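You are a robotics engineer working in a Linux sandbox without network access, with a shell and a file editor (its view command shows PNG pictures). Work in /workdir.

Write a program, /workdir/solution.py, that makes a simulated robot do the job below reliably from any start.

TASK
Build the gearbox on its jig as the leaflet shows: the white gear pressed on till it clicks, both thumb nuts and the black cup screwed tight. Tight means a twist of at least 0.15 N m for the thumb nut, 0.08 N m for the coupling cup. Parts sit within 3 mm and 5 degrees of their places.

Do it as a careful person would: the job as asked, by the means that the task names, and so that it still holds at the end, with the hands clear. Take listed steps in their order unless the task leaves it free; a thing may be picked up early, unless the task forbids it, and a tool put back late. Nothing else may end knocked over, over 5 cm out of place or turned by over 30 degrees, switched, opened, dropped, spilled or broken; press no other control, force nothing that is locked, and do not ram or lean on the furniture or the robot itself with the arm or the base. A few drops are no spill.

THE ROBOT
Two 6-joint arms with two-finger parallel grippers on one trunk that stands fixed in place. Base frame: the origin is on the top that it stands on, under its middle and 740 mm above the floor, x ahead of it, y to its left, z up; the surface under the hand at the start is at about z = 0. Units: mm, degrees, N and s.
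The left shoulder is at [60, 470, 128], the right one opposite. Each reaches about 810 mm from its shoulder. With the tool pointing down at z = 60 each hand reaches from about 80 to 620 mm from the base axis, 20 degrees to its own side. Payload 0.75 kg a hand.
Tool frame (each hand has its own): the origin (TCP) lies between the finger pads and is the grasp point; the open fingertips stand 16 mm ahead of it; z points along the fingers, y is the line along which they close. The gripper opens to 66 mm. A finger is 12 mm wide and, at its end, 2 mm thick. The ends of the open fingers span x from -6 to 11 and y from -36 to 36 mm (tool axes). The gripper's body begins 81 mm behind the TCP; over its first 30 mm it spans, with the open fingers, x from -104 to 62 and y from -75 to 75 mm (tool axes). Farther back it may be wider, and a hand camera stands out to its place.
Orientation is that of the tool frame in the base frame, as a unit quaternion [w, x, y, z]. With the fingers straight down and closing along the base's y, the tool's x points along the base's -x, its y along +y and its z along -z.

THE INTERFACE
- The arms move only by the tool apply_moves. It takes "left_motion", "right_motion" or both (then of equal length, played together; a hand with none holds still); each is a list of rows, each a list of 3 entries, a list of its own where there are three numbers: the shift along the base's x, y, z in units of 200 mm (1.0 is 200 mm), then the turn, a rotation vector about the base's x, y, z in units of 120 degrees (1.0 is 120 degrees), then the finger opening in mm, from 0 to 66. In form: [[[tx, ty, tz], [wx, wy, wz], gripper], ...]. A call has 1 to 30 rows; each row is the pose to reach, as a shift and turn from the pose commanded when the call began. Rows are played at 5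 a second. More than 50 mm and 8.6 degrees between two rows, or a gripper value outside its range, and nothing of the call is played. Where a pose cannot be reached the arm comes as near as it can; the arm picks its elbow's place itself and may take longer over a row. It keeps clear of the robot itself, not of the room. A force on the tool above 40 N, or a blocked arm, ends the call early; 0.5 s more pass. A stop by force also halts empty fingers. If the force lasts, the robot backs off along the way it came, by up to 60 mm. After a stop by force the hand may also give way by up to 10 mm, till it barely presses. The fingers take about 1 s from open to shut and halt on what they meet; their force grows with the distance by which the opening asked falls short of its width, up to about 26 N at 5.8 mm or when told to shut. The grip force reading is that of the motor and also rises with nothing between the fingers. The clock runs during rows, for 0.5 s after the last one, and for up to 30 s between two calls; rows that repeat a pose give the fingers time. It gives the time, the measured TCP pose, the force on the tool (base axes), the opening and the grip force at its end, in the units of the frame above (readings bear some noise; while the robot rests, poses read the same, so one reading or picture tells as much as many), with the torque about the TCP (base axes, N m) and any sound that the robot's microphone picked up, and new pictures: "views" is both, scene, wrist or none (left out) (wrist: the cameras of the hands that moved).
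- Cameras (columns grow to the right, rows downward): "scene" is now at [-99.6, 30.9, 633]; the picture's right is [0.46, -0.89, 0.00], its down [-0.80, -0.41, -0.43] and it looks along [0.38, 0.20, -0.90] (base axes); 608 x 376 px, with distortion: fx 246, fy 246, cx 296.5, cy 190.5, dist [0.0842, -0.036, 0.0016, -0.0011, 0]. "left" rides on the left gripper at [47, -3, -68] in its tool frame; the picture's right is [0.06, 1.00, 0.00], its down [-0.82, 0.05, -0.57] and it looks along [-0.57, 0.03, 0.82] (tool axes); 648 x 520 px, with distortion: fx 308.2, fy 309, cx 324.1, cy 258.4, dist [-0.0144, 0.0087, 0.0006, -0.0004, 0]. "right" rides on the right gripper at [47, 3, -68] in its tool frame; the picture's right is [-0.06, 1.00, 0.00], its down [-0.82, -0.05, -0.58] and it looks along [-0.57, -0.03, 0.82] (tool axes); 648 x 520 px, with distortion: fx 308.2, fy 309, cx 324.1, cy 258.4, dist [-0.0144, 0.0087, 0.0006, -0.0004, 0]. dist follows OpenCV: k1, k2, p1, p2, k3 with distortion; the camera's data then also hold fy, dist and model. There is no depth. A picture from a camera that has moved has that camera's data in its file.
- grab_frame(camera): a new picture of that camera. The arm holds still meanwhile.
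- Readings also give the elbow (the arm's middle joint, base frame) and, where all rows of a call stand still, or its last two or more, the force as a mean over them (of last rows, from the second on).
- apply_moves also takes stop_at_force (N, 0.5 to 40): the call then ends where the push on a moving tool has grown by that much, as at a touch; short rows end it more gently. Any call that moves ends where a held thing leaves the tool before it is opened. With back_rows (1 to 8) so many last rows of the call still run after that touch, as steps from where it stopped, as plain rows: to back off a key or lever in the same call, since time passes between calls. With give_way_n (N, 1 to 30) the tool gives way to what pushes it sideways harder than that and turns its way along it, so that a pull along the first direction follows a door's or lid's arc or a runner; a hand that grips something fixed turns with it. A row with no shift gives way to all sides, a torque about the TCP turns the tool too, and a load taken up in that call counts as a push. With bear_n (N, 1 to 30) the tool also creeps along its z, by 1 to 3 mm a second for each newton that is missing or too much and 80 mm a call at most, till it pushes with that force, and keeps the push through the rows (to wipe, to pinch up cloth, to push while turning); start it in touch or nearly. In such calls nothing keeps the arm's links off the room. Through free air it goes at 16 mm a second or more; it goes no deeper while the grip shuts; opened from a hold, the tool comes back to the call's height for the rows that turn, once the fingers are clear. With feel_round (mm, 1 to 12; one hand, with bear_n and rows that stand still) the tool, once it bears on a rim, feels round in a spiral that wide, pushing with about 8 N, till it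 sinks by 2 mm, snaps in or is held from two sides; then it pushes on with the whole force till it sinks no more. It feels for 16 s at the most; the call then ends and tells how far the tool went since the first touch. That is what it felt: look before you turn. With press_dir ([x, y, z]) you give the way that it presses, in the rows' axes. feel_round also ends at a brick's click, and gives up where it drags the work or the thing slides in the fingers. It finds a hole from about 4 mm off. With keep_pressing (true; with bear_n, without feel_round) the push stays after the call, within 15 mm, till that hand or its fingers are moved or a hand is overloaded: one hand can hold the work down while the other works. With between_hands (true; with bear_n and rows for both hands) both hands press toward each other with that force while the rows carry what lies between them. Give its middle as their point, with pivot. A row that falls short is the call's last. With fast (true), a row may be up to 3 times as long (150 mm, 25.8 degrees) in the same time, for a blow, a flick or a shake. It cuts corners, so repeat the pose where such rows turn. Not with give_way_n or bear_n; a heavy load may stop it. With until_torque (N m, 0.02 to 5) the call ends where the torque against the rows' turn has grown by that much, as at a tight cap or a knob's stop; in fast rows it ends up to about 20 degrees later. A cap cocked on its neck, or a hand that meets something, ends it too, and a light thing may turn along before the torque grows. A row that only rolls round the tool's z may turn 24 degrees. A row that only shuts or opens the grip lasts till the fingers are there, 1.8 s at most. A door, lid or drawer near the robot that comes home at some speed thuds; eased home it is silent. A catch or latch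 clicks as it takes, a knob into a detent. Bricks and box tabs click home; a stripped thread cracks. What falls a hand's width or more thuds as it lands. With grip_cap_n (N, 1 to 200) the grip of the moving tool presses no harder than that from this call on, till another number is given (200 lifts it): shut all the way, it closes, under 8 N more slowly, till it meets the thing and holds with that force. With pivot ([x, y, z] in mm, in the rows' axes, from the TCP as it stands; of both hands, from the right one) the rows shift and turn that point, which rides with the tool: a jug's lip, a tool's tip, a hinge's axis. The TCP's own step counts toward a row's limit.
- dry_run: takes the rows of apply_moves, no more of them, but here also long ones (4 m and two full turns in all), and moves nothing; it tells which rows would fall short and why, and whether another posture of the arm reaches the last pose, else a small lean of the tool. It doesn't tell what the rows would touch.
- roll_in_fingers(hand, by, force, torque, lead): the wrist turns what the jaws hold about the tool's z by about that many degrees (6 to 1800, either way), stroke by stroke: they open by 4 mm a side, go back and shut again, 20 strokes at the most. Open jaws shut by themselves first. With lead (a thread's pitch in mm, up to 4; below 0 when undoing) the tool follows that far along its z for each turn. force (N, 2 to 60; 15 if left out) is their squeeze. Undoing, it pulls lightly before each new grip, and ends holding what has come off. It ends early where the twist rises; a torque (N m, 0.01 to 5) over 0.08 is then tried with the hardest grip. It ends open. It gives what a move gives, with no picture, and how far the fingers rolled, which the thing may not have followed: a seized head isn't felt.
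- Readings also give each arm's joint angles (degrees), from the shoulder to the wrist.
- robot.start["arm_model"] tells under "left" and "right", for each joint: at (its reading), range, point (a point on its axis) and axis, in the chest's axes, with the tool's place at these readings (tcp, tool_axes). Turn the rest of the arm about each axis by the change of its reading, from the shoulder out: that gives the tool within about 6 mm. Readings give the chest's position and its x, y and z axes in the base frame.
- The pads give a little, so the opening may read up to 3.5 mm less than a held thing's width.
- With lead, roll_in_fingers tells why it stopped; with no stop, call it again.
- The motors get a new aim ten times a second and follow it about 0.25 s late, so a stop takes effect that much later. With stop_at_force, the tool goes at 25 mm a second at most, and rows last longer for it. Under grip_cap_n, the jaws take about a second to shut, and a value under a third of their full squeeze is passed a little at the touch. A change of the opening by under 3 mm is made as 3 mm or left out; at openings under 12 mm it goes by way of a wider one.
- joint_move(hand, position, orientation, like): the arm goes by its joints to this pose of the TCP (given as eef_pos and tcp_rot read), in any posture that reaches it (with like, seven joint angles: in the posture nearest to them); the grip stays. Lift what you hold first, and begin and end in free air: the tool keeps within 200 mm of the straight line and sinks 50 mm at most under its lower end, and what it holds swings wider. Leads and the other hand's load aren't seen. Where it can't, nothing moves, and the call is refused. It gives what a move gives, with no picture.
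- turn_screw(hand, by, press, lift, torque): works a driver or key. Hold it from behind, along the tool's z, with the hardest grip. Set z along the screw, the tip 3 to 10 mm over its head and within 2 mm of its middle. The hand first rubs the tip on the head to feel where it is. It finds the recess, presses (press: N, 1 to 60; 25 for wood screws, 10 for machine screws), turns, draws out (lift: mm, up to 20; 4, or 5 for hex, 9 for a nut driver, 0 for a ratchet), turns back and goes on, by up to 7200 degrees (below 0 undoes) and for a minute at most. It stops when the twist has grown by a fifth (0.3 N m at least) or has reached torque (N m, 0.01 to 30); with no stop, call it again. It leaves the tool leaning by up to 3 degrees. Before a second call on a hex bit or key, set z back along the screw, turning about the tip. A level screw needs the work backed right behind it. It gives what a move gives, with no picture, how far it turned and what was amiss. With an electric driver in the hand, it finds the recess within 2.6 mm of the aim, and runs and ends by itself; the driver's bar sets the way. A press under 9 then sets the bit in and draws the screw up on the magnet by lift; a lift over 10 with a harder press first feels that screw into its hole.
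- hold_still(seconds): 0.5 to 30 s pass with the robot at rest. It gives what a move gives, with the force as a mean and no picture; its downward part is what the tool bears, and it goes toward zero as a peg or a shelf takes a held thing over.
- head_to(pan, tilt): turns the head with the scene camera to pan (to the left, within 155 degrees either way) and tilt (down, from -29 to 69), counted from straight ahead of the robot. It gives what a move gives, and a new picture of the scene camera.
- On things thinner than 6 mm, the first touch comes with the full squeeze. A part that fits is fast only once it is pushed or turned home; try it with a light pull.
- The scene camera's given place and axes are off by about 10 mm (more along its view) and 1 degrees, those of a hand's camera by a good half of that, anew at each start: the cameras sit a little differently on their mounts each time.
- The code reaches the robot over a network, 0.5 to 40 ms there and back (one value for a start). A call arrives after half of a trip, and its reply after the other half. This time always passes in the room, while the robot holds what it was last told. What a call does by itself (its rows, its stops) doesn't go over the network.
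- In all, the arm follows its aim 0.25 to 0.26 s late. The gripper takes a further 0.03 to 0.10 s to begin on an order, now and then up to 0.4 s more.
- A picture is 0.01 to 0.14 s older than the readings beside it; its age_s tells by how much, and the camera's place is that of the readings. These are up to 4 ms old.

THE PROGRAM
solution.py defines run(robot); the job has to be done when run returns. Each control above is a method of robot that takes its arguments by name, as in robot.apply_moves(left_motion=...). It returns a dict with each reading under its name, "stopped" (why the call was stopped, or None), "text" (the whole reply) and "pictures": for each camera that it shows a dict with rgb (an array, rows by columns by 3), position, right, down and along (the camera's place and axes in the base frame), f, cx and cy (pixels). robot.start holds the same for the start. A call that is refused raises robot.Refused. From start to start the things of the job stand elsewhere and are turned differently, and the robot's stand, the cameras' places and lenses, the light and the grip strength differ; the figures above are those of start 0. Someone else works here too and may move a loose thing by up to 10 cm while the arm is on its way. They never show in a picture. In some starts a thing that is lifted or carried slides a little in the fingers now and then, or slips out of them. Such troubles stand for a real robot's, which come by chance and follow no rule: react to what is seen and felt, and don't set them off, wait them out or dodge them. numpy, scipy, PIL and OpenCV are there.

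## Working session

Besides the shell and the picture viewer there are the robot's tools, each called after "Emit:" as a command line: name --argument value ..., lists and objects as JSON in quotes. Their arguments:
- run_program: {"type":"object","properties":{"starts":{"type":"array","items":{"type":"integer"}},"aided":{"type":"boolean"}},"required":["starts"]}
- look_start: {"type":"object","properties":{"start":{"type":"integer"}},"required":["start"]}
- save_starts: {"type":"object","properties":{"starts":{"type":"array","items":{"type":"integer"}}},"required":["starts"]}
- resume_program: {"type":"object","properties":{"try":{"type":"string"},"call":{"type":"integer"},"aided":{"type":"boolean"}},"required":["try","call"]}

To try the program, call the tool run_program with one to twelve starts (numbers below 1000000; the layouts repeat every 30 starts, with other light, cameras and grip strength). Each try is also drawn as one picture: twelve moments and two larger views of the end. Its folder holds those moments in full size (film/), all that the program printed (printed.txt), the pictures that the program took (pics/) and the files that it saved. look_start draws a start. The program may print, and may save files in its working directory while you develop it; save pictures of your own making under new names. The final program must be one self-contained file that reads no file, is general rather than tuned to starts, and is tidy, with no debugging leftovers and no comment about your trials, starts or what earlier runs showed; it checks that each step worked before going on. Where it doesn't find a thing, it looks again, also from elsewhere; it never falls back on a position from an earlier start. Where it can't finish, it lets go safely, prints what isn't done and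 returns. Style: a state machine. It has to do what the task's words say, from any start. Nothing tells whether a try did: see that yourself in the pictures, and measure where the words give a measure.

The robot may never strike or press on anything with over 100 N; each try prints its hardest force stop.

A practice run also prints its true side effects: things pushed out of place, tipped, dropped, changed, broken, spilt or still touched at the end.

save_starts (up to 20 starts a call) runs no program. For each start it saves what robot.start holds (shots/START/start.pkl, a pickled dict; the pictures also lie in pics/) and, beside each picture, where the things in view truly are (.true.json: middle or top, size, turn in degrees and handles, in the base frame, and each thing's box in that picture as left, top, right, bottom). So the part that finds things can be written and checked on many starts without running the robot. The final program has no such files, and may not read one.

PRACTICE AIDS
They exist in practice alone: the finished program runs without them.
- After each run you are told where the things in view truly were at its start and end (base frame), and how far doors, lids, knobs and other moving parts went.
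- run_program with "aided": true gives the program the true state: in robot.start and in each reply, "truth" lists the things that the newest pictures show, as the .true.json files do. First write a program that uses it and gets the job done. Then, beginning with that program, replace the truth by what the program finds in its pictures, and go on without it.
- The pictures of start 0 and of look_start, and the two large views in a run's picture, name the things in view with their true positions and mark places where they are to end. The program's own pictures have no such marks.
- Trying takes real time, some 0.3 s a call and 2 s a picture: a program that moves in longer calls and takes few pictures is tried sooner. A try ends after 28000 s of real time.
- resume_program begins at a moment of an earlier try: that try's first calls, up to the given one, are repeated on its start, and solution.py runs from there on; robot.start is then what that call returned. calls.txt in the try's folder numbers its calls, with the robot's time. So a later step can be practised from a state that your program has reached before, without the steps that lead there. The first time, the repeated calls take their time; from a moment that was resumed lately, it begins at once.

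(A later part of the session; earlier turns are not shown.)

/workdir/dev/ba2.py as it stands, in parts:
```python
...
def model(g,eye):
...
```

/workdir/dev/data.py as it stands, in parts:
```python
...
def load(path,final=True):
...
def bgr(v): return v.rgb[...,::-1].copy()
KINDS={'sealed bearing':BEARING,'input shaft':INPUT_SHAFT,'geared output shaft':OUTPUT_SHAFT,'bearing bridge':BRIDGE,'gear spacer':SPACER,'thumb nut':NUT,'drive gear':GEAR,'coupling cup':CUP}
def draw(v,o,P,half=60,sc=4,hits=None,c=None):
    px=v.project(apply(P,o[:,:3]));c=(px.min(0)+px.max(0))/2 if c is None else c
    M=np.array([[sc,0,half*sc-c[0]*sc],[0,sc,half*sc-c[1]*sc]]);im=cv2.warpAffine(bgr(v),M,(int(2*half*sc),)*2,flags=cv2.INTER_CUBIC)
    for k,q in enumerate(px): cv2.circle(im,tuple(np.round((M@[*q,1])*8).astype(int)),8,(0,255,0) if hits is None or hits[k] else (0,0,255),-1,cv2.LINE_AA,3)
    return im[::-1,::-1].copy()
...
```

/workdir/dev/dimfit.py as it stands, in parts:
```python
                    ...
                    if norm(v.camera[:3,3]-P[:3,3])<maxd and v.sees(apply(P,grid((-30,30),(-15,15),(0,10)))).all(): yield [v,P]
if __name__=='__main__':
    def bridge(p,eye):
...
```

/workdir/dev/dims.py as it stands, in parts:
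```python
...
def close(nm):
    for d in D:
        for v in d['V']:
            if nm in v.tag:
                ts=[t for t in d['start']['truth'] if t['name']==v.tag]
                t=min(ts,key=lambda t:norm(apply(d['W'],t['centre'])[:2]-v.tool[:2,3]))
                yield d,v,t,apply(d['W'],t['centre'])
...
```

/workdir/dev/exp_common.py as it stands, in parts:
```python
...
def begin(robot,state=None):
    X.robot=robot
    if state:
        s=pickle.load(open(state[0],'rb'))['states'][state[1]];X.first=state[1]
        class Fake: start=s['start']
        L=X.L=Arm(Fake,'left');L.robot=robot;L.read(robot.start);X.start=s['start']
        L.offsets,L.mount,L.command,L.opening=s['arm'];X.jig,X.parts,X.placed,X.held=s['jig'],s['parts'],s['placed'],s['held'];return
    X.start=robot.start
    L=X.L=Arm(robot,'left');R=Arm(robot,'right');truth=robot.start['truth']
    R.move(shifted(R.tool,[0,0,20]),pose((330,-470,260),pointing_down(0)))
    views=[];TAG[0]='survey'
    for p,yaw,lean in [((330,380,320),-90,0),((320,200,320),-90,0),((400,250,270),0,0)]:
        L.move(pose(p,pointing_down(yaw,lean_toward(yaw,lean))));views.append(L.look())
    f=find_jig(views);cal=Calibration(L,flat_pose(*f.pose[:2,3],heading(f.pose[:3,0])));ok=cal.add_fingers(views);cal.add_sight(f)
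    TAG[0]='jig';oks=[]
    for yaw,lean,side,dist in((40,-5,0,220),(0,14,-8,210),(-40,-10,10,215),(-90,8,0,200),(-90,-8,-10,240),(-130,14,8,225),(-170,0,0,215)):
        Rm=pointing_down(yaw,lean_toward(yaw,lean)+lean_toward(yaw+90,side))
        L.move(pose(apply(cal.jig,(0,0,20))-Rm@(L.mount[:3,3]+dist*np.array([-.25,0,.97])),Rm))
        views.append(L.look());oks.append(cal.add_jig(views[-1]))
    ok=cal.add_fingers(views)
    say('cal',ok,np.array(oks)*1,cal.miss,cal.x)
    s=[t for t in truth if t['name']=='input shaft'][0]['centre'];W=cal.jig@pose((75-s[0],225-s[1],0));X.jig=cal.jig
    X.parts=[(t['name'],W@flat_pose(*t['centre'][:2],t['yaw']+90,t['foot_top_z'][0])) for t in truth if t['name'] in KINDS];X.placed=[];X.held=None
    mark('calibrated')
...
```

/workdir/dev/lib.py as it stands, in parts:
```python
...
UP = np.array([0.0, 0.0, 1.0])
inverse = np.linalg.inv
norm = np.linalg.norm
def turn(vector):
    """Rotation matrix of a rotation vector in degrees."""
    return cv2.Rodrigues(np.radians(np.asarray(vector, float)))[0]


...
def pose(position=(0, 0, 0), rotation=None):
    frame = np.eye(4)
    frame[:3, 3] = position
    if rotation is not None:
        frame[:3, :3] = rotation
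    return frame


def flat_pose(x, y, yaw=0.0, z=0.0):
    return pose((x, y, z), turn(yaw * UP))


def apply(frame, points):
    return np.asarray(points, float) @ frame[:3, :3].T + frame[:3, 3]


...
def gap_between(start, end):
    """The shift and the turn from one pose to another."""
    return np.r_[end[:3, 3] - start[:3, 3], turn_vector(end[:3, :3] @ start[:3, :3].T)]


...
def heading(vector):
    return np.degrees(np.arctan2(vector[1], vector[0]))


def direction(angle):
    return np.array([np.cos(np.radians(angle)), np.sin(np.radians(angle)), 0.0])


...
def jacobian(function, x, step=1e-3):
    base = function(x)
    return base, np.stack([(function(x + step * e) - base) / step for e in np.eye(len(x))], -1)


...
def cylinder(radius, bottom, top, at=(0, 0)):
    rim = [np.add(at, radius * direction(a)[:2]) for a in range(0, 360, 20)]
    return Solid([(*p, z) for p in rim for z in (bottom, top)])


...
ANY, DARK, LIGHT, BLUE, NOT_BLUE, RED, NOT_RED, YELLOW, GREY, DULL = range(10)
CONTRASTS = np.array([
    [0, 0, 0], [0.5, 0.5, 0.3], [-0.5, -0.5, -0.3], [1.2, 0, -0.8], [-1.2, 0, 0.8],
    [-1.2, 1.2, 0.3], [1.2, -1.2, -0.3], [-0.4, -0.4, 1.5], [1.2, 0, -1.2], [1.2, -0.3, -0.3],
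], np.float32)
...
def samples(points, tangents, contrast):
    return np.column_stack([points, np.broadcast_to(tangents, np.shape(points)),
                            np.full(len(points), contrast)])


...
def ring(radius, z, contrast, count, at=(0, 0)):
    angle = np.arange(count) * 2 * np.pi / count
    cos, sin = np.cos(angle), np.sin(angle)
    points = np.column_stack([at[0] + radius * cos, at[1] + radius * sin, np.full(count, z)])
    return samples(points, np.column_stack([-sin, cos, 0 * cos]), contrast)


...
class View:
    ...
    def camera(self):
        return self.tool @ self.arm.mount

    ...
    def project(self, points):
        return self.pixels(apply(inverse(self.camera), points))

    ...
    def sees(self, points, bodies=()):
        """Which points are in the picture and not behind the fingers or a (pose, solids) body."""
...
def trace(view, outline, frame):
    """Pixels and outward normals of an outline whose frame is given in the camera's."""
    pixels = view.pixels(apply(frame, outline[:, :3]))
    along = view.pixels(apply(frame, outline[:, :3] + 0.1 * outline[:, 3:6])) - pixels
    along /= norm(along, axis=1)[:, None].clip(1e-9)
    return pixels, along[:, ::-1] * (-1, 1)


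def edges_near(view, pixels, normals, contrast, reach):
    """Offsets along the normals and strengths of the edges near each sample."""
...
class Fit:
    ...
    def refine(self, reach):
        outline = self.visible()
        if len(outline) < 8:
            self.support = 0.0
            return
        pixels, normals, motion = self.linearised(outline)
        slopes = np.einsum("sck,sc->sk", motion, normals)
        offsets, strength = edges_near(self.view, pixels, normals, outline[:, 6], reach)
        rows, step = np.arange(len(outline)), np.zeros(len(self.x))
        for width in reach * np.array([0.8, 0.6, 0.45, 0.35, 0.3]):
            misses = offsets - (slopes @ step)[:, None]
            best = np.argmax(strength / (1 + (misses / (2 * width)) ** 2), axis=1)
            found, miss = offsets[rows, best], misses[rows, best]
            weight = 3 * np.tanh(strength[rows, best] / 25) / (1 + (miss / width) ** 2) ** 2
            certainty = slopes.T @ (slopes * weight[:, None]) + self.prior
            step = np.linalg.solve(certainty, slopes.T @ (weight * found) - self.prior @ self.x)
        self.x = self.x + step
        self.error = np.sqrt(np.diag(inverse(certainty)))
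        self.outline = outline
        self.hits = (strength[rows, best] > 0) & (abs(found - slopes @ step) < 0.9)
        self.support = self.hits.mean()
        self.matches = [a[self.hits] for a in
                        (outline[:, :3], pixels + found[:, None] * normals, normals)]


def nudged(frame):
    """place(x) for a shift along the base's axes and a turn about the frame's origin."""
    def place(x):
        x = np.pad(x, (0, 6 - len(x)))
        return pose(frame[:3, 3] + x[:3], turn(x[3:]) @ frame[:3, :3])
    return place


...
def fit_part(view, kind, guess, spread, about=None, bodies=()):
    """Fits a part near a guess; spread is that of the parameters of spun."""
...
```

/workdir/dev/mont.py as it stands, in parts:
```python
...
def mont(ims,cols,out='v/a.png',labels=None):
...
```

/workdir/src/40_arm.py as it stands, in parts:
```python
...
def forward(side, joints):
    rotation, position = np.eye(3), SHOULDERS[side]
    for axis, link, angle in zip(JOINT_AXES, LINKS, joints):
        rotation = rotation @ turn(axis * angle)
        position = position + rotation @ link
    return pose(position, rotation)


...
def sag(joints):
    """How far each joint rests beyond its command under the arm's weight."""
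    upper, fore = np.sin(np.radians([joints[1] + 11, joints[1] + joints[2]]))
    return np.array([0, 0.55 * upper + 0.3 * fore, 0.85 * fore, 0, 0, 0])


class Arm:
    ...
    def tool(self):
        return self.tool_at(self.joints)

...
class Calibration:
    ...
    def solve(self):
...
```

Emit:
run_program --starts '[23]' --aided true

```text
start 23: the program ran to its end; ended at 298 s after 162 calls; force stops 0; side effects: none; picture: runs/009_start23/film.png
truly, at the start (base frame, mm): sealed bearing middle [446.0, 98.0, 4.0], turned 91.0 degrees; sealed bearing middle [306.0, 471.0, 4.0], turned -13.0 degrees; sealed bearing middle [318.0, 424.0, 4.0], turned 6.0 degrees; sealed bearing middle [412.0, 181.0, 4.0], turned -100.0 degrees; input shaft middle [410.0, 495.0, 43.0], turned -90.0 degrees; geared output shaft middle [327.0, 583.0, 29.0], turned 146.0 degrees; bearing bridge middle [185.0, 107.0, 6.0], turned -126.0 degrees; gear spacer middle [449.0, 246.0, 4.0], turned -157.0 degrees; thumb nut middle [407.0, 253.0, 7.0], turned -98.0 degrees; thumb nut middle [407.0, 33.0, 7.0], turned 109.0 degrees; drive gear middle [217.0, 274.0, 5.0], turned -17.0 degrees; coupling cup middle [378.0, 133.0, 14.0], turned -24.0 degrees; car leaflet middle [626.0, -420.0, 133.0], turned -90.0 degrees; yellow-ringed slick tyre middle [425.0, -256.0, 24.0], turned -90.0 degrees; engine cowl middle [335.0, -260.0, 18.0], turned -90.0 degrees; gearbox leaflet middle [611.0, 301.0, 133.0], turned -92.0 degrees
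truly, at the end (base frame, mm): sealed bearing middle [335.0, 254.0, 20.0], turned 45.0 degrees; sealed bearing middle [335.0, 292.0, 20.0], turned -61.0 degrees; sealed bearing middle [318.0, 424.0, 4.0], turned 6.0 degrees; sealed bearing middle [412.0, 181.0, 4.0], turned -100.0 degrees; input shaft middle [335.0, 289.0, 61.0], turned 172.0 degrees; geared output shaft middle [334.0, 265.0, 47.0], turned 28.0 degrees; bearing bridge middle [185.0, 107.0, 6.0], turned -126.0 degrees; gear spacer middle [449.0, 246.0, 4.0], turned -157.0 degrees; thumb nut middle [407.0, 253.0, 7.0], turned -98.0 degrees; thumb nut middle [407.0, 33.0, 7.0], turned 109.0 degrees; drive gear middle [217.0, 274.0, 5.0], turned -17.0 degrees; coupling cup middle [378.0, 133.0, 14.0], turned -24.0 degrees; gearbox leaflet middle [611.0, 301.0, 133.0], turned -92.0 degrees; engine cowl middle [335.0, -260.0, 18.0], turned -90.0 degrees; yellow-ringed slick tyre middle [425.0, -256.0, 24.0], turned -90.0 degrees; car leaflet middle [626.0, -420.0, 133.0], turned -90.0 degrees
truly, parts that move: spares box right back ear turns from 90 (shut) to 0 (open) degrees: 0 at the start, 0 to 0 on the way, 0 at the end; spares box right lid wing turns from 90 (shut) to 0 (open) degrees: 0 at the start, 0 to 0 on the way, 0 at the end; spares box right side turns from 90 (shut) to 0 (open) degrees: 0 at the start, 0 to 0 on the way, 0 at the end; spares box lid turns from 90 (shut) to 0 (open) degrees: 0 at the start, 0 to 0 on the way, 0 at the end
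time: 298.4
left_eef_pos: [334.8, 280.7, 124.5]
left_tcp_rot: [0.041, 0.702, 0.711, -0.013]
left_wrist_force: [0.8, 0.1, -4.9]
left_mean force: [2.53, -1.26, -4.54]
left_moment: [-0.15, 0.03, 0.04]
left_finger_gap: 65.9
left_finger_force: 0.1
left_joint angles: [33.2, -4.0, 0.0, 115.1, 2.5, 64.6, -57.1]
left_elbow: [92.0, 449.0, 431.0]
right_eef_pos: [326.7, -471.8, 260.9]
right_tcp_rot: [-0.001, 0.002, 1.0, -0.001]
right_wrist_force: [-0.1, 0.1, -0.8]
right_mean force: [-0.1, -0.08, -0.07]
right_moment: [-0.05, -0.05, 0.01]
right_finger_gap: 65.9
right_finger_force: 0.1
right_joint angles: [-0.3, -17.1, 0.0, 101.6, -0.1, 95.6, -0.2]
right_elbow: [29.3, -470.0, 431.9]
left joints allow a turn about the tool's z of: [110.0, -230.0]
chest position: [0.1, 0.0, 127.8]
chest axes: [[1.0, 0.0, 0.0], [0.0, 1.0, 0.0], [0.0, 0.0, 1.0]]
head pan, tilt: [25.2, 60.0]
```

```bash
cd /workdir && cat runs/009_start23/out.txt | tr -s ' '
```

```text
[21] cal True [1 1 1 1 1 1 1] 0.22 [ -0.13 0.36 0.62 2.32 0.22 -2.82 -2.42 8.61 0.34 -0.21 -0.35 -24.15 8.28 0.35]
[21] MARK calibrated
[24] pick sealed bearing [437.58 99.71 0. ] -44.44 [ 0.85 0.57 -0. ] 0.96
[28] settled True [-0.34 0.23 0.01 0.12 0.09 -0.03]
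[30] gap 24.9 28.0 [ 0.08 0.01 -0. -0.01 0.02 0.01]
[32] held [-0.14 0.03 0. 0.19 0.14 -1.81] [0.18 0.04 5. 0.29 0.63 0.68] 0.73 1.0 [ 2.25 0.01 18.19] [ 0.03 0. -1. ]
[35] held [ 0.68 -0.28 -0. -1.72 0.39 -0.23] [0.16 0.04 5. 0.26 0.63 0.75] 0.76 1.0 [ 2.9 -0.32 16.47] [ 0.04 0.01 -1. ]
[35] jig [ 0.07 0.28 0.6 -0.08 0.11 -0.02] [0.03 0.06 0.07 0.08 0.08 0.05] 0.86 168
[35] MARK hover
[42] over True 7 [-0.2 -0.07 1.78 0.43 0.59] [-1. 1. -1.2]
[43] dip [-0.64 0.47 -0.82 0.94 0.49] [-5.4 4.3 12.8] None []
[44] open 33.2 [-0.73 0.07 3.25 0.83 0.52] []
[47] placed [-0.28 1.17 -0. 0.28 1.6 -0.4 ] [0.16 0.34 5. 0.55 1.16 1.19] 0.99
[47] truth [([335.0, 254.0, 20.0], 0, [16.0, 24.0])]
[47] MARK sealed bearing
[49] pick sealed bearing [297.01 472.49 0. ] -44.4 [-1.79 0.33 0. ] 0.96
[54] settled True [ 0.41 -0. 0.33 -0.07 0.17 0.11]
[56] gap 25.1 28.2 [-0.21 -0.14 0.13 0.14 0.15 0.18]
[58] held [-0.84 -0.02 0. 1.03 -0.2 -1.55] [0.18 0.05 5. 0.29 0.65 0.7 ] 0.72 1.0 [ 2.13 -0. 19.51] [ 0.03 -0.01 -1. ]
[62] held [-0. -0.05 -0. -0.53 0.09 -3.01] [0.2 0.06 5. 0.36 0.74 0.89] 0.84 1.0 [ 1.71 -0.06 18.92] [ 0.08 -0. -1. ]
[62] jig [-0.05 -0.16 0.57 -0.39 0.01 -0.01] [0.03 0.04 0.06 0.04 0.04 0.03] 0.78 181
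[62] MARK hover
[67] over True 5 [0.72 0.2 1.95 0.1 0.2 ] [-3.3 1.8 -0.3]
[68] dip [-0.16 0.4 -2.62 0.54 0.63] [-2.6 1.3 5.9] None []
[70] held [ 0.46 -0.15 -0. -0.86 0.39 1.72] [0.17 0.04 5. 0.3 0.66 0.74] 0.78 1.0 [ 2.39 -0.26 18.1 ] [ 0.05 0. -1. ]
[76] over True 6 [-0.16 1.11 1.8 0.21 0.38] [-0.7 -0.6 -1.7]
[77] dip [-0.52 0.62 -2.09 0.58 0.63] [-6.2 4.1 4.5] None []
[79] held [ 0.06 0.03 -0. -0.26 0.06 3.1 ] [0.17 0.04 5. 0.28 0.62 0.64] 0.78 1.0 [ 2.8 -0.24 17.86] [ 0. 0. -1.]
[83] over True 4 [-1.57 0.13 2.24 -0.02 0.08] [-0.9 0.2 -3.4]
[84] dip [-0.84 0.78 -0.7 0.21 0.15] [-3.2 3.7 2.9] None []
[86] held [ 0.04 -0.01 -0. -0.09 0.14 0.12] [0.17 0.04 5. 0.28 0.61 0.68] 0.75 1.0 [ 2.86 -0.26 17.77] [-0. 0.01 -1. ]
[93] over True 7 [-0.14 -2.01 2. -0.05 0.29] [-1.4 1.1 -4. ]
[94] dip [ 0.09 -1.73 0.08 0.25 0.45] [-6. 4.8 7.5] None []
[96] held [-0.58 0.23 0. 1.26 -0.2 -3.28] [0.18 0.05 5. 0.28 0.72 0.97] 0.69 1.0 [ 1.93 -0.01 19.01] [ 0.06 0. -1. ]
[108] over False 12 [-0.23 0.08 2.24 0.02 0.27] [ 0.7 0. -0.1]
[109] dip [-0.39 0.29 -2.25 0.48 0.67] [-4.9 4.2 4.8] None []
[110] open 32.1 [-2.56 0.34 0.98 0.95 1.08] []
[113] placed [-0.59 0.98 -0. 0.33 0.47 1.52] [0.17 0.31 5. 0.49 1.23 1.28] 0.98
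[113] truth [([335.0, 254.0, 20.0], 0, [16.0, 24.0]), ([335.0, 292.0, 20.0], 0, [16.0, 24.0])]
[113] MARK sealed bearing
[115] pick geared output shaft [317.83 584.52 0. ] 23.95 [-1.24 0.1 2.8 ] 0.83
[119] settled True [-0.01 0.19 -0.37 -0.03 0.07 0.15]
[121] gap 8.7 28.6 [ 0.39 0.11 0.09 0.07 -0.12 -0.02]
[123] held [ 0.6 -0.1 0.06 -1.38 0.1 -1.09] [0.08 0.05 0.13 0.12 0.14 0.19] 0.68 0.67 [ 3.39 -0.16 48.84] [ 0.02 0. -1. ]
[127] held [ 0.05 -0.07 0.26 -0. -0.25 -0.09] [0.07 0.05 0.14 0.13 0.15 0.16] 0.59 0.66 [ 3.38 -0.07 48.83] [ 0.02 -0. -1. ]
[127] jig [-0.06 0.15 0.13 -0.07 0.1 0. ] [0.04 0.07 0.09 0.12 0.1 0.08] 0.83 121
[127] MARK hover
[129] over True 2 [-0.11 -0.02 2.46 0.07 0.14] [-4.7 3.8 -2.8]
[130] dip [ 1. -1.33 1.9 -0.15 0.22] [-4.9 3.4 12. ] None []
[131] down [ 2.85 -4.58 8.31 -1.33 0.63 125.05] [ 0.8 -1.7 22.5]
[132] open 16.9 [ 3.17 -4.77 8.6 -1.45 0.58] []
[135] placed [-0.59 -1.48 0.44 4.4 -1.01 -3.08] [0.22 0.26 0.3 0.56 0.39 0.34] 0.13
[135] truth [([327.0, 263.0, 47.0], 28, [7.0, 88.0])]
[135] MARK geared output shaft
[137] pick input shaft [400.97 496.65 5. ] 4.47 [-1.46 0.21 7.57] 0.91
[146] settled True [ 0.03 0.24 0.33 0.24 -0.22 -0.36]
[148] gap 8.6 28.0 [ 0.09 -0.01 0.21 -0.04 0.07 0.02]
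[150] held [-0.17 -0.2 -0.38 0.23 0.22 0.17] [0.18 0.06 0.68 0.29 0.12 0.23] 0.81 0.75 [ 3.27 -0.37 58.25] [-0.01 0.01 -1. ]
[153] held [-1.51 0.2 0.7 0.62 -0.66 1.03] [0.21 0.1 0.58 0.29 0.19 0.23] 0.5 0.74 [ 2.6 0.36 58.86] [-0.02 -0. -1. ]
[153] jig [-0.18 -0.08 0.13 -0.22 0.01 -0.02] [0.04 0.07 0.09 0.07 0.06 0.05] 0.86 168
[153] MARK hover
[156] over True 3 [ 0.13 0.26 2.2 0.05 -0.03] [ 0.3 -0.2 -3.5]
[157] dip [-0.03 -0.21 -0.54 -0.09 0.19] [-4.7 3.2 8.9] None []
[158] down [ 1.22 -6.22 6.34 -0.29 -1.25 -78.68] [ 3. -4.3 16. ]
[159] open 16.5 [ 1.56 -6.47 6.62 -0.24 -1.4 ] []
[162] placed [ 1.28 -2.25 3.97 -1.04 -0.59 -0.05] [0.19 0.29 0.54 1.15 0.29 0.19] 0.56
[162] truth [([335.0, 289.0, 61.0], 8, [22.0, 100.0])]
[162] MARK input shaft
```

```bash
cd /workdir && cat > dev/show.py <<'EOF'
import sys;sys.path.insert(0,'dev')
from data import *
# show.py run cols scale [crop x0,y0,x1,y1 or -] idx/tags...
d=load(sys.argv[1]);cols=int(sys.argv[2]);sc=float(sys.argv[3]);ims=[];lab=[]
for k,v in enumerate(d['V']):
    if any((a.isdigit() and int(a)==v.call+d.get('first',0)) or (not a.isdigit() and a in v.tag) for a in sys.argv[5:]):
        im=bgr(v)
        if sys.argv[4]!='-': x0,y0,x1,y1=map(int,sys.argv[4].split(','));im=im[y0:y1,x0:x1]
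        ims.append(cv2.resize(im[::-1,::-1],None,fx=sc,fy=sc,interpolation=cv2.INTER_AREA if sc<1 else cv2.INTER_CUBIC));lab.append(f"{v.call+d.get('first',0)} {v.tag}")
mont(ims,cols,'v/a.png',lab)
EOF
python dev/show.py 009_start23 5 0.6 - held placed
```

```text
(no output)
```

View /workdir/v/a.png

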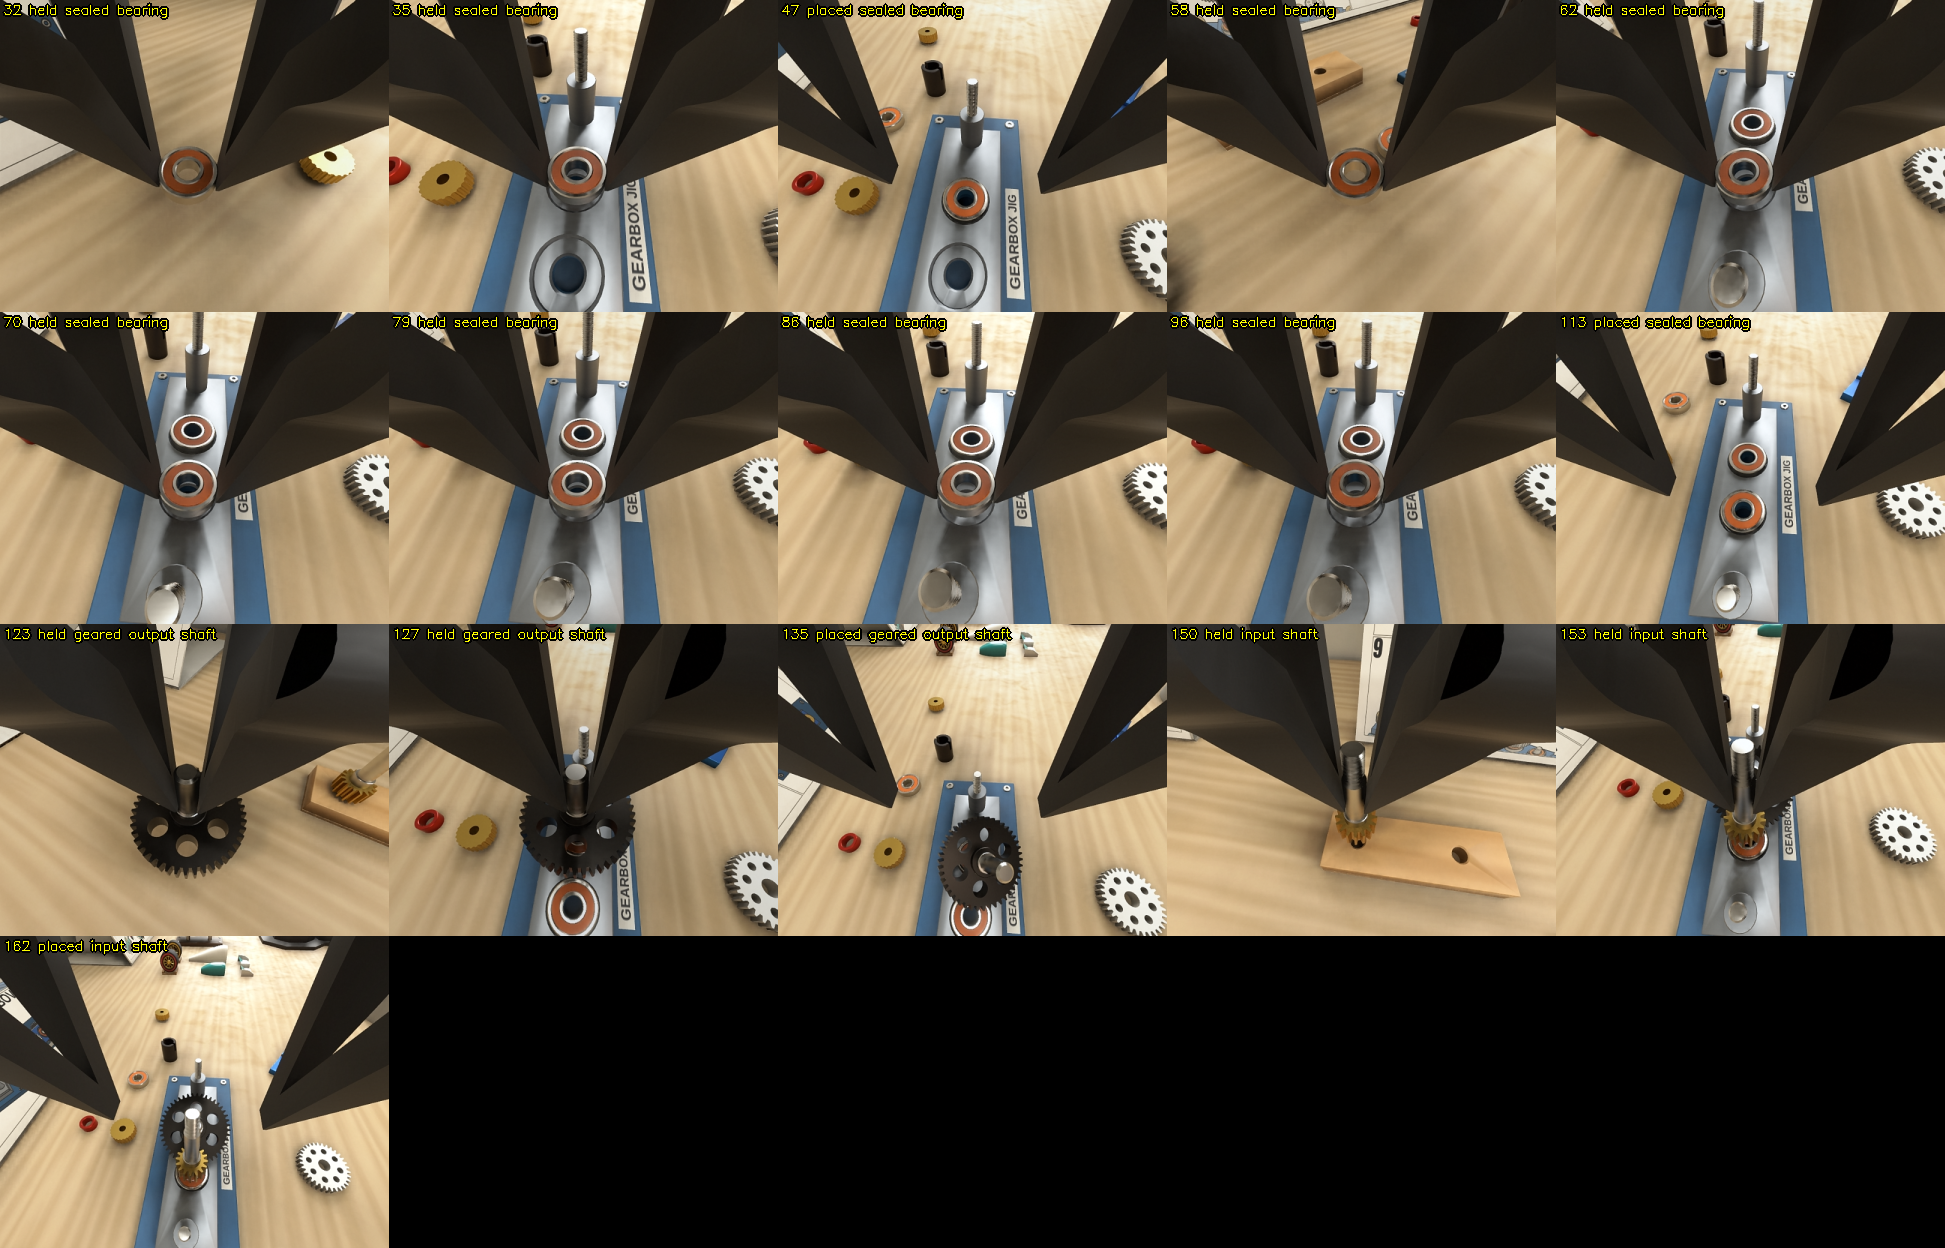

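```bash
cd /workdir && cat > dev/showheld.py <<'EOF'
import sys;sys.path.insert(0,'dev')
from data import *
d=load(sys.argv[1]);ims=[];lab=[];size=int(sys.argv[3])
for v in d['V']:
    c=v.call+d.get('first',0)
    if 'held' in v.extra and str(c) in sys.argv[4:]:
        n,h0,h=v.extra['held'];k=KINDS[n];P=v.tool@h;o=k.outline(apply(inverse(P),v.camera[:3,3]));o=o[v.sees(apply(P,o[:,:3]),[(P,k.solids)])]
        half=np.ptp(v.project(apply(P,o[:,:3])),axis=0).max()/2+14
        ims.append(draw(v,o,P,half,size/2/half));lab.append(c)
mont(ims,int(sys.argv[2]),'v/a.png',lab)
EOF
python dev/showheld.py 009_start23 3 520 32 35 123 127 150 153
```

```text
(no output)
```

View /workdir/v/a.png

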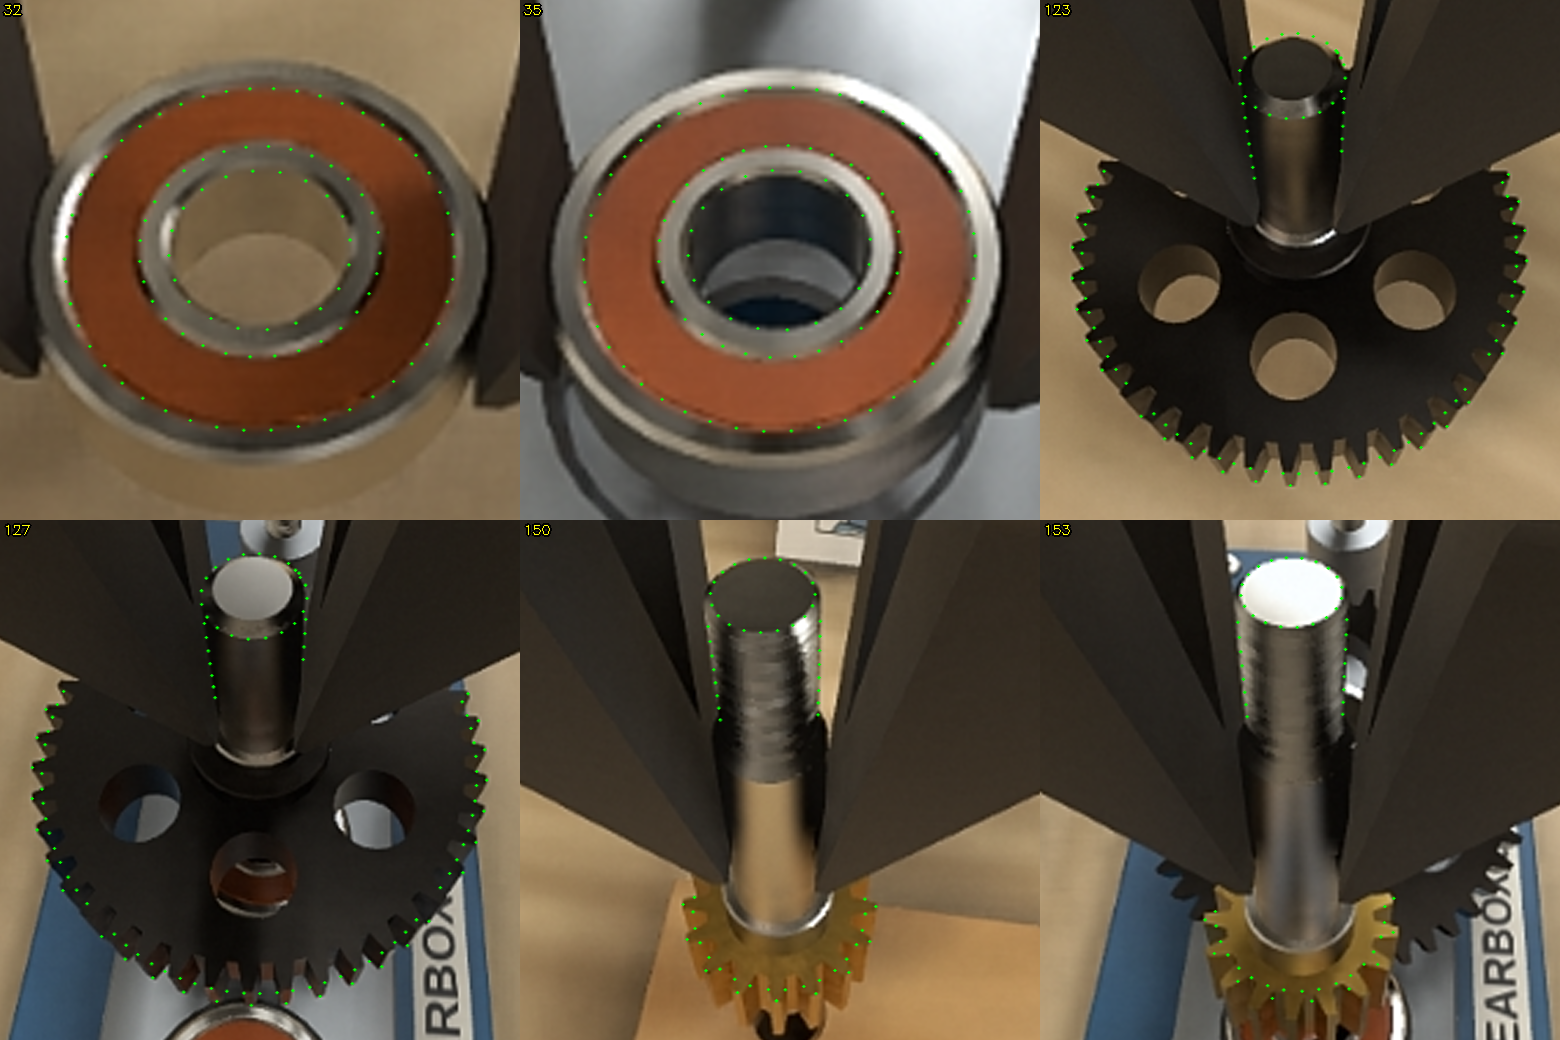

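```bash
cd /workdir && cat > dev/dimfit2.py <<'EOF'
import sys;sys.path.insert(0,'dev')
from data import *
def dimfit(groups,model,p,solids=(),free=(0,1,5),iters=(3,2.5,2,1.5,1.5,1.5,1.5),bodies=()):
    """groups: [views,pose]"""
    p=np.array(p,float);free=list(free);n=len(p)
    for reach in iters:
        H=np.eye(n)*1.0;g=np.zeros(n);keep=[];sup=[]
        for it in groups:
            vs,P=it;A=1e-3*np.eye(n+len(free));r=np.zeros(n+len(free));s=[]
            def place(y):
                x=np.zeros(6);x[free]=y;return nudged(P)(x)
            for v in vs:
                eye=apply(inverse(P),v.camera[:3,3]);o=model(p,eye);seen=v.sees(apply(P,o[:,:3]),[(P,solids),*bodies])
                if seen.sum()<10: continue
                px,Jm=jacobian(lambda y:v.project(apply(place(y[n:]),model(y[:n],eye)[seen,:3])),np.r_[p,np.zeros(len(free))])
                nr=trace(v,o[seen],inverse(v.camera)@P)[1];S=np.einsum('sck,sc->sk',Jm,nr)
                off,st=edges_near(v,px,nr,o[seen,6],reach);b=(st/(1+(off/reach*1.5)**2)).argmax(1);k=np.arange(len(b));f=off[k,b]
                w=3*np.tanh(st[k,b]/25)/(1+(f/reach*2)**2)**2
                A+=S.T@(S*w[:,None]);r+=S.T@(w*f);s.append(((abs(f)<.9)&(st[k,b]>0)).mean())
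            Ci=inverse(A[n:,n:])
            H+=A[:n,:n]-A[:n,n:]@Ci@A[n:,:n];g+=r[:n]-A[:n,n:]@Ci@r[n:];keep.append((it,P,Ci,A[n:,:n],r[n:]));sup.append(np.mean(s))
        dp=np.linalg.solve(H,g);p+=dp
        for it,P,Ci,B,r in keep:
            x=np.zeros(6);x[free]=Ci@(r-B@dp);it[1]=nudged(P)(x)
    print('p',p,'\nsd',np.sqrt(np.diag(inverse(H))),'\nsupport',np.array(sup));return p
if __name__=='__main__':
  from dims import D,close
  def groups(nm,maxd=230):
    k=KINDS[nm];G=[]
    for d,v,t,p in close(nm):
        if t['tilt']>5: continue
        P=d['W']@flat_pose(*t['centre'][:2],t['yaw']+90,t['foot_top_z'][0]);f=fit_part(v,k,P,[3,3,10])
        if k.period: print(round((heading(f.pose[:3,0])-heading(P[:3,0]))%k.period,1),end=' ')
        G.append([[w for w in d['V'] if norm(w.camera[:3,3]-p)<maxd],f.pose])
    print(nm,[len(g[0]) for g in G]);return G
  def tee(count,r,w,z,c):
    pitch=count*1.25/2
    tooth=np.array([(r,0,z,0,1,0,c),(pitch,-w,z,.94,.34,0,c),(pitch,w,z,-.94,.34,0,c)])
    return np.vstack([samples(tooth[:,:3]@s.T,tooth[:,3:6]@s.T,c) for s in[turn(UP*360*k/count) for k in range(count)]])
  dimfit(groups('geared output shaft'),lambda p,e:np.vstack([tee(44,p[0],p[1],p[2],DARK),ring(p[3],p[4],ANY,24)]),[28.7,.95,24.5,3.9,57],[cylinder(4.6,0,55)])
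  dimfit(groups('input shaft'),lambda p,e:np.vstack([tee(16,p[0],p[1],p[2],ANY),ring(p[3],p[4],ANY,24)]),[11.2,.95,26,3.6,76],[cylinder(4.8,0,60),cylinder(3.2,0,74)])
  CONTRASTS[RED]=[-1.3,1.3,0];CONTRASTS[NOT_RED]=[1.3,-1.3,0]
  dimfit(groups('sealed bearing',200)[:25],lambda p,e:np.vstack([ring(p[0],p[2],RED,48),ring(p[1],p[3],NOT_RED,32)]),[11,6.8,8,8])
  dimfit(groups('drive gear'),lambda p,e:np.vstack([ring(p[0],p[3],DARK,24),*[ring(p[1],p[3],DARK,10,p[2]*direction(a)[:2]) for a in range(0,360,45)]]),[4.85,2.4,13,9])
  dimfit(groups('thumb nut'),lambda p,e:np.vstack([ring(p[0],p[1],DARK,24)]),[3.15,13])
  dimfit(groups('coupling cup'),lambda p,e:np.vstack([ring(p[0],p[2],DARK,48),ring(p[1],p[2],DARK,24)]),[9.8,6.6,28])
EOF
python dev/dimfit2.py
```

```text
2.0 2.1 2.1 3.0 2.3 2.5 3.1 2.5 geared output shaft [3, 7, 2, 9, 5, 4, 4, 6]
p [28.68  0.83 25.33  3.6  57.6 ] 
sd [0.02 0.01 0.06 0.02 0.06] 
support [0.47 0.85 0.98 0.49 0.69 0.75 0.58 0.51]
7.0 7.6 7.3 7.3 6.9 7.1 6.9 6.9 7.0 7.2 7.3 7.1 input shaft [5, 6, 3, 5, 4, 5, 5, 6, 4, 4, 6, 4]
p [11.23  0.85 26.48  3.46 76.23] 
sd [0.03 0.02 0.05 0.01 0.05] 
support [0.89 0.59 0.9  0.84 0.64 0.97 0.58 0.79 0.95 0.9  0.66 0.76]
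sealed bearing [3, 4, 3, 2, 3, 3, 2, 1, 1, 4, 6, 4, 1, 2, 3, 2, 2, 1, 4, 2, 2, 1, 1, 3, 3, 3, 3, 5, 4, 2, 2, 4, 3, 2, 4, 2, 4, 4, 3, 2, 3, 4, 1, 4, 4, 2]
p [10.85  6.87  8.77  8.86] 
sd [0.01 0.01 0.05 0.05] 
support [0.99 1.   0.99 0.85 1.   0.82 0.8  1.   1.   0.65 1.   1.   1.   1.   0.99 1.   1.   1.   0.92 1.   1.   1.   1.   1.   1.  ]
44.8 0.2 45.0 0.3 44.8 0.3 0.5 0.5 drive gear [5, 3, 3, 3, 8, 4, 5, 4]
p [ 4.88  2.35 12.98 10.73] 
sd [0.02 0.01 0.01 0.04] 
support [0.77 0.72 1.   0.48 0.92 0.81 1.   0.88]
thumb nut [5, 4, 3, 4, 6, 5, 6, 6, 4, 3, 6, 4, 3, 4, 8, 6, 5, 5]
p [ 3.13 14.53] 
sd [0.01 0.07] 
support [0.83 0.49 0.44 0.92 0.69 1.   1.   1.   1.   1.   1.   0.67 1.   0.74 1.   1.   0.88 1.  ]
coupling cup [3, 5, 3, 9, 8, 7, 4, 4]
p [ 9.9   6.73 28.37] 
sd [0.01 0.02 0.05] 
support [0.58 0.62 0.74 0.77 0.66 0.56 0.83 0.93]
```

```bash
cd /workdir && cat > dev/stiff.py <<'EOF'
import sys;sys.path.insert(0,'dev')
from data import *
def torques(side,q,r):
    T=forward(side,q);_,J=jacobian(lambda x:gap_between(T,forward(side,x)),q)
    return np.degrees(J[:3]).T@np.array(r[side+'_wrist_force'])/1000+J[3:].T@np.array(r[side+'_moment'])
if __name__=='__main__':
  for f in sorted(glob.glob('runs/008_*')):
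    L=pickle.load(open(f+'/log.pkl','rb'))['log']
    T=np.array([torques('left',l['q'],l['reply']) for l in L]);E=np.array([l['q']-l['cmd']-sag(l['q']) for l in L])
    fit=[np.polyfit(E[:,j],T[:,j],1) for j in range(6)]
    print('K Nm/deg',np.array(fit)[:,0].round(3).tolist(),'\n zero at',np.array([-b/a for a,b in fit]),'resid',np.array([np.std(T[:,j]-np.polyval(fit[j],E[:,j])) for j in range(6)]),'range',np.percentile(T,98,0)-np.percentile(T,2,0))
EOF
python dev/stiff.py
```

```text
K Nm/deg [0.469, 2.0, 2.949, 0.225, 1.023, -0.007] 
 zero at [-0.23  0.11  0.06  0.43  0.03 -0.03] resid [0.22 0.56 1.22 0.12 0.71 0.03] range [0.84 3.81 5.04 0.52 3.1  0.15]
K Nm/deg [0.734, 1.98, 4.714, 0.087, 1.706, 0.009] 
 zero at [-0.24  0.21  0.09  0.34 -0.02 -0.58] resid [0.21 0.58 1.15 0.12 0.74 0.03] range [0.95 4.08 5.46 0.48 3.37 0.11]
K Nm/deg [0.644, 1.931, 3.402, 0.224, 0.735, 0.013] 
 zero at [-0.27  0.07  0.13  0.34  0.17 -0.  ] resid [0.21 0.54 1.18 0.12 0.73 0.04] range [0.92 3.63 5.39 0.48 3.31 0.14]
```

```bash
cd /workdir && cat > /tmp/t.py <<'EOF'
import sys;sys.path.insert(0,'dev')
from stiff import *
L=pickle.load(open('runs/009_start23/log.pkl','rb'))['log']
for k in (42,43,44,93,94,129,130,131,132,156,157,158):
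    l=L[k-1];print(k,l['q']-l['cmd']-sag(l['q']),torques('left',l['q'],l['reply']),l['reply']['left_wrist_force'],l['reply']['left_moment'])
print(L[130]['q'])
for f in sorted(glob.glob('runs/008_*')):
    L=pickle.load(open(f+'/log.pkl','rb'))['log']
    E=np.array([np.r_[l['q']-l['cmd']-sag(l['q']),1] for l in L])
    W=np.array([np.r_[turn(-l['q'][0]*UP)@l['reply']['left_wrist_force'],turn(-l['q'][0]*UP)@l['reply']['left_moment']] for l in L])
    c=np.linalg.lstsq(E,W,rcond=None)[0];print(c.T[:,:6],(E@c-W).std(0))
print(L[100]['q'])
EOF
python /tmp/t.py
```

```text
42 [-0.04  0.01  0.01 -0.09 -0.01 -0.07] [ 0.09  0.32  0.6  -0.04  0.06 -0.05] [-1.0, 1.0, -1.2] [-0.18, -0.15, 0.04]
43 [ 0.02 -1.06 -0.   -0.15 -0.02 -0.39] [-0.01 -3.77 -0.41  0.08  1.46 -0.03] [-5.4, 4.3, 12.8] [0.19, 0.01, 0.03]
44 [-0.05 -1.08  0.02 -0.15 -0.1  -0.6 ] [-0.3  -0.81 -1.68 -0.16 -0.46 -0.02] [2.4, -3.2, 2.2] [0.2, 0.26, 0.03]
93 [ 0.04 -0.04 -0.01 -0.03  0.05  0.05] [0.02 1.21 1.4  0.05 0.12 0.02] [-1.4, 1.1, -4.0] [-0.15, -0.23, -0.02]
94 [ 0.05 -1.13 -0.14  0.07  0.05 -0.15] [ 0.2  -2.12  0.77  0.07  1.16 -0.02] [-6.0, 4.8, 7.5] [-0.18, -0.24, 0.02]
129 [ 0.02 -0.01 -0.04 -0.08  0.1   0.34] [-0.02  1.01  2.55 -0.08  0.93 -0.01] [-4.7, 3.8, -2.8] [-0.24, -0.18, 0.01]
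130 [-0.01 -1.3  -0.19 -0.11 -0.19  0.2 ] [-0.14 -3.65 -0.86 -0.1   1.42 -0.05] [-4.9, 3.4, 12.0] [0.21, 0.24, 0.05]
131 [-0.31 -1.55 -1.02 -0.24  0.49  0.05] [-0.34 -7.55 -6.08 -0.1   0.04  0.06] [0.8, -1.7, 22.5] [0.4, 0.47, -0.06]
132 [-0.35 -1.58 -1.05 -0.16  0.46  0.01] [-0.02 -0.28 -0.93 -0.03 -0.21  0.01] [2.0, -1.7, 1.3] [0.18, 0.28, -0.01]
156 [-0.11 -0.01 -0.06  0.17  0.08 -0.17] [-0.01  0.86  0.56  0.13 -0.32  0.03] [0.3, -0.2, -3.5] [-0.05, -0.3, -0.01]
157 [-0.11 -1.12 -0.02 -0.04 -0.2   0.01] [-0.01 -2.36 -0.13  0.07  1.38  0.01] [-4.7, 3.2, 8.9] [0.25, 0.23, -0.02]
158 [-0.69 -1.15 -1.14 -0.38  0.67 -0.19] [-0.68 -5.01 -5.53 -0.37 -0.62  0.05] [3.0, -4.3, 16.0] [0.35, 0.44, -0.07]
[-39.95   5.42 114.18  -0.    57.39  49.49]
[[ -3.7    7.06 -10.59  -0.04  -9.71  -0.04]
 [  1.57  -0.14   0.45   0.74   0.26   0.07]
 [ -0.37  -4.35  -6.16   0.14  -1.86   0.25]
 [  0.02   0.01  -0.06   0.26   0.     0.01]
 [ -0.14  -0.07  -0.06   0.04   0.19   0.03]
 [ -0.05  -0.01   0.01  -0.12  -0.01  -0.03]] [2.95 0.55 1.21 0.08 0.19 0.03]
[[  0.71   7.81 -13.76  -4.61 -10.87  -1.08]
 [  2.79   0.01   0.05   0.95  -0.39  -0.25]
 [  0.27  -4.38  -7.13  -1.    -1.31  -0.22]
 [ -0.17   0.01   0.02   0.15  -0.     0.1 ]
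 [  0.17  -0.07  -0.21  -0.2    0.3   -0.11]
 [  0.01   0.    -0.01  -0.08   0.02  -0.05]] [2.6  0.52 1.15 0.07 0.19 0.03]
[[  3.14   7.95 -11.26  -0.41  -6.81  -1.12]
 [  2.17  -0.18   0.49  -0.07   0.09  -0.8 ]
 [  0.35  -4.67  -5.61   0.12   0.29   0.16]
 [ -0.08   0.01  -0.01   0.41  -0.01   0.2 ]
 [  0.27  -0.09  -0.03   0.04   0.58  -0.07]
 [ -0.02   0.    -0.01  -0.14  -0.01  -0.06]] [3.04 0.51 1.35 0.09 0.23 0.03]
[-43.33   3.71 108.08   0.48  68.35  46.59]
```

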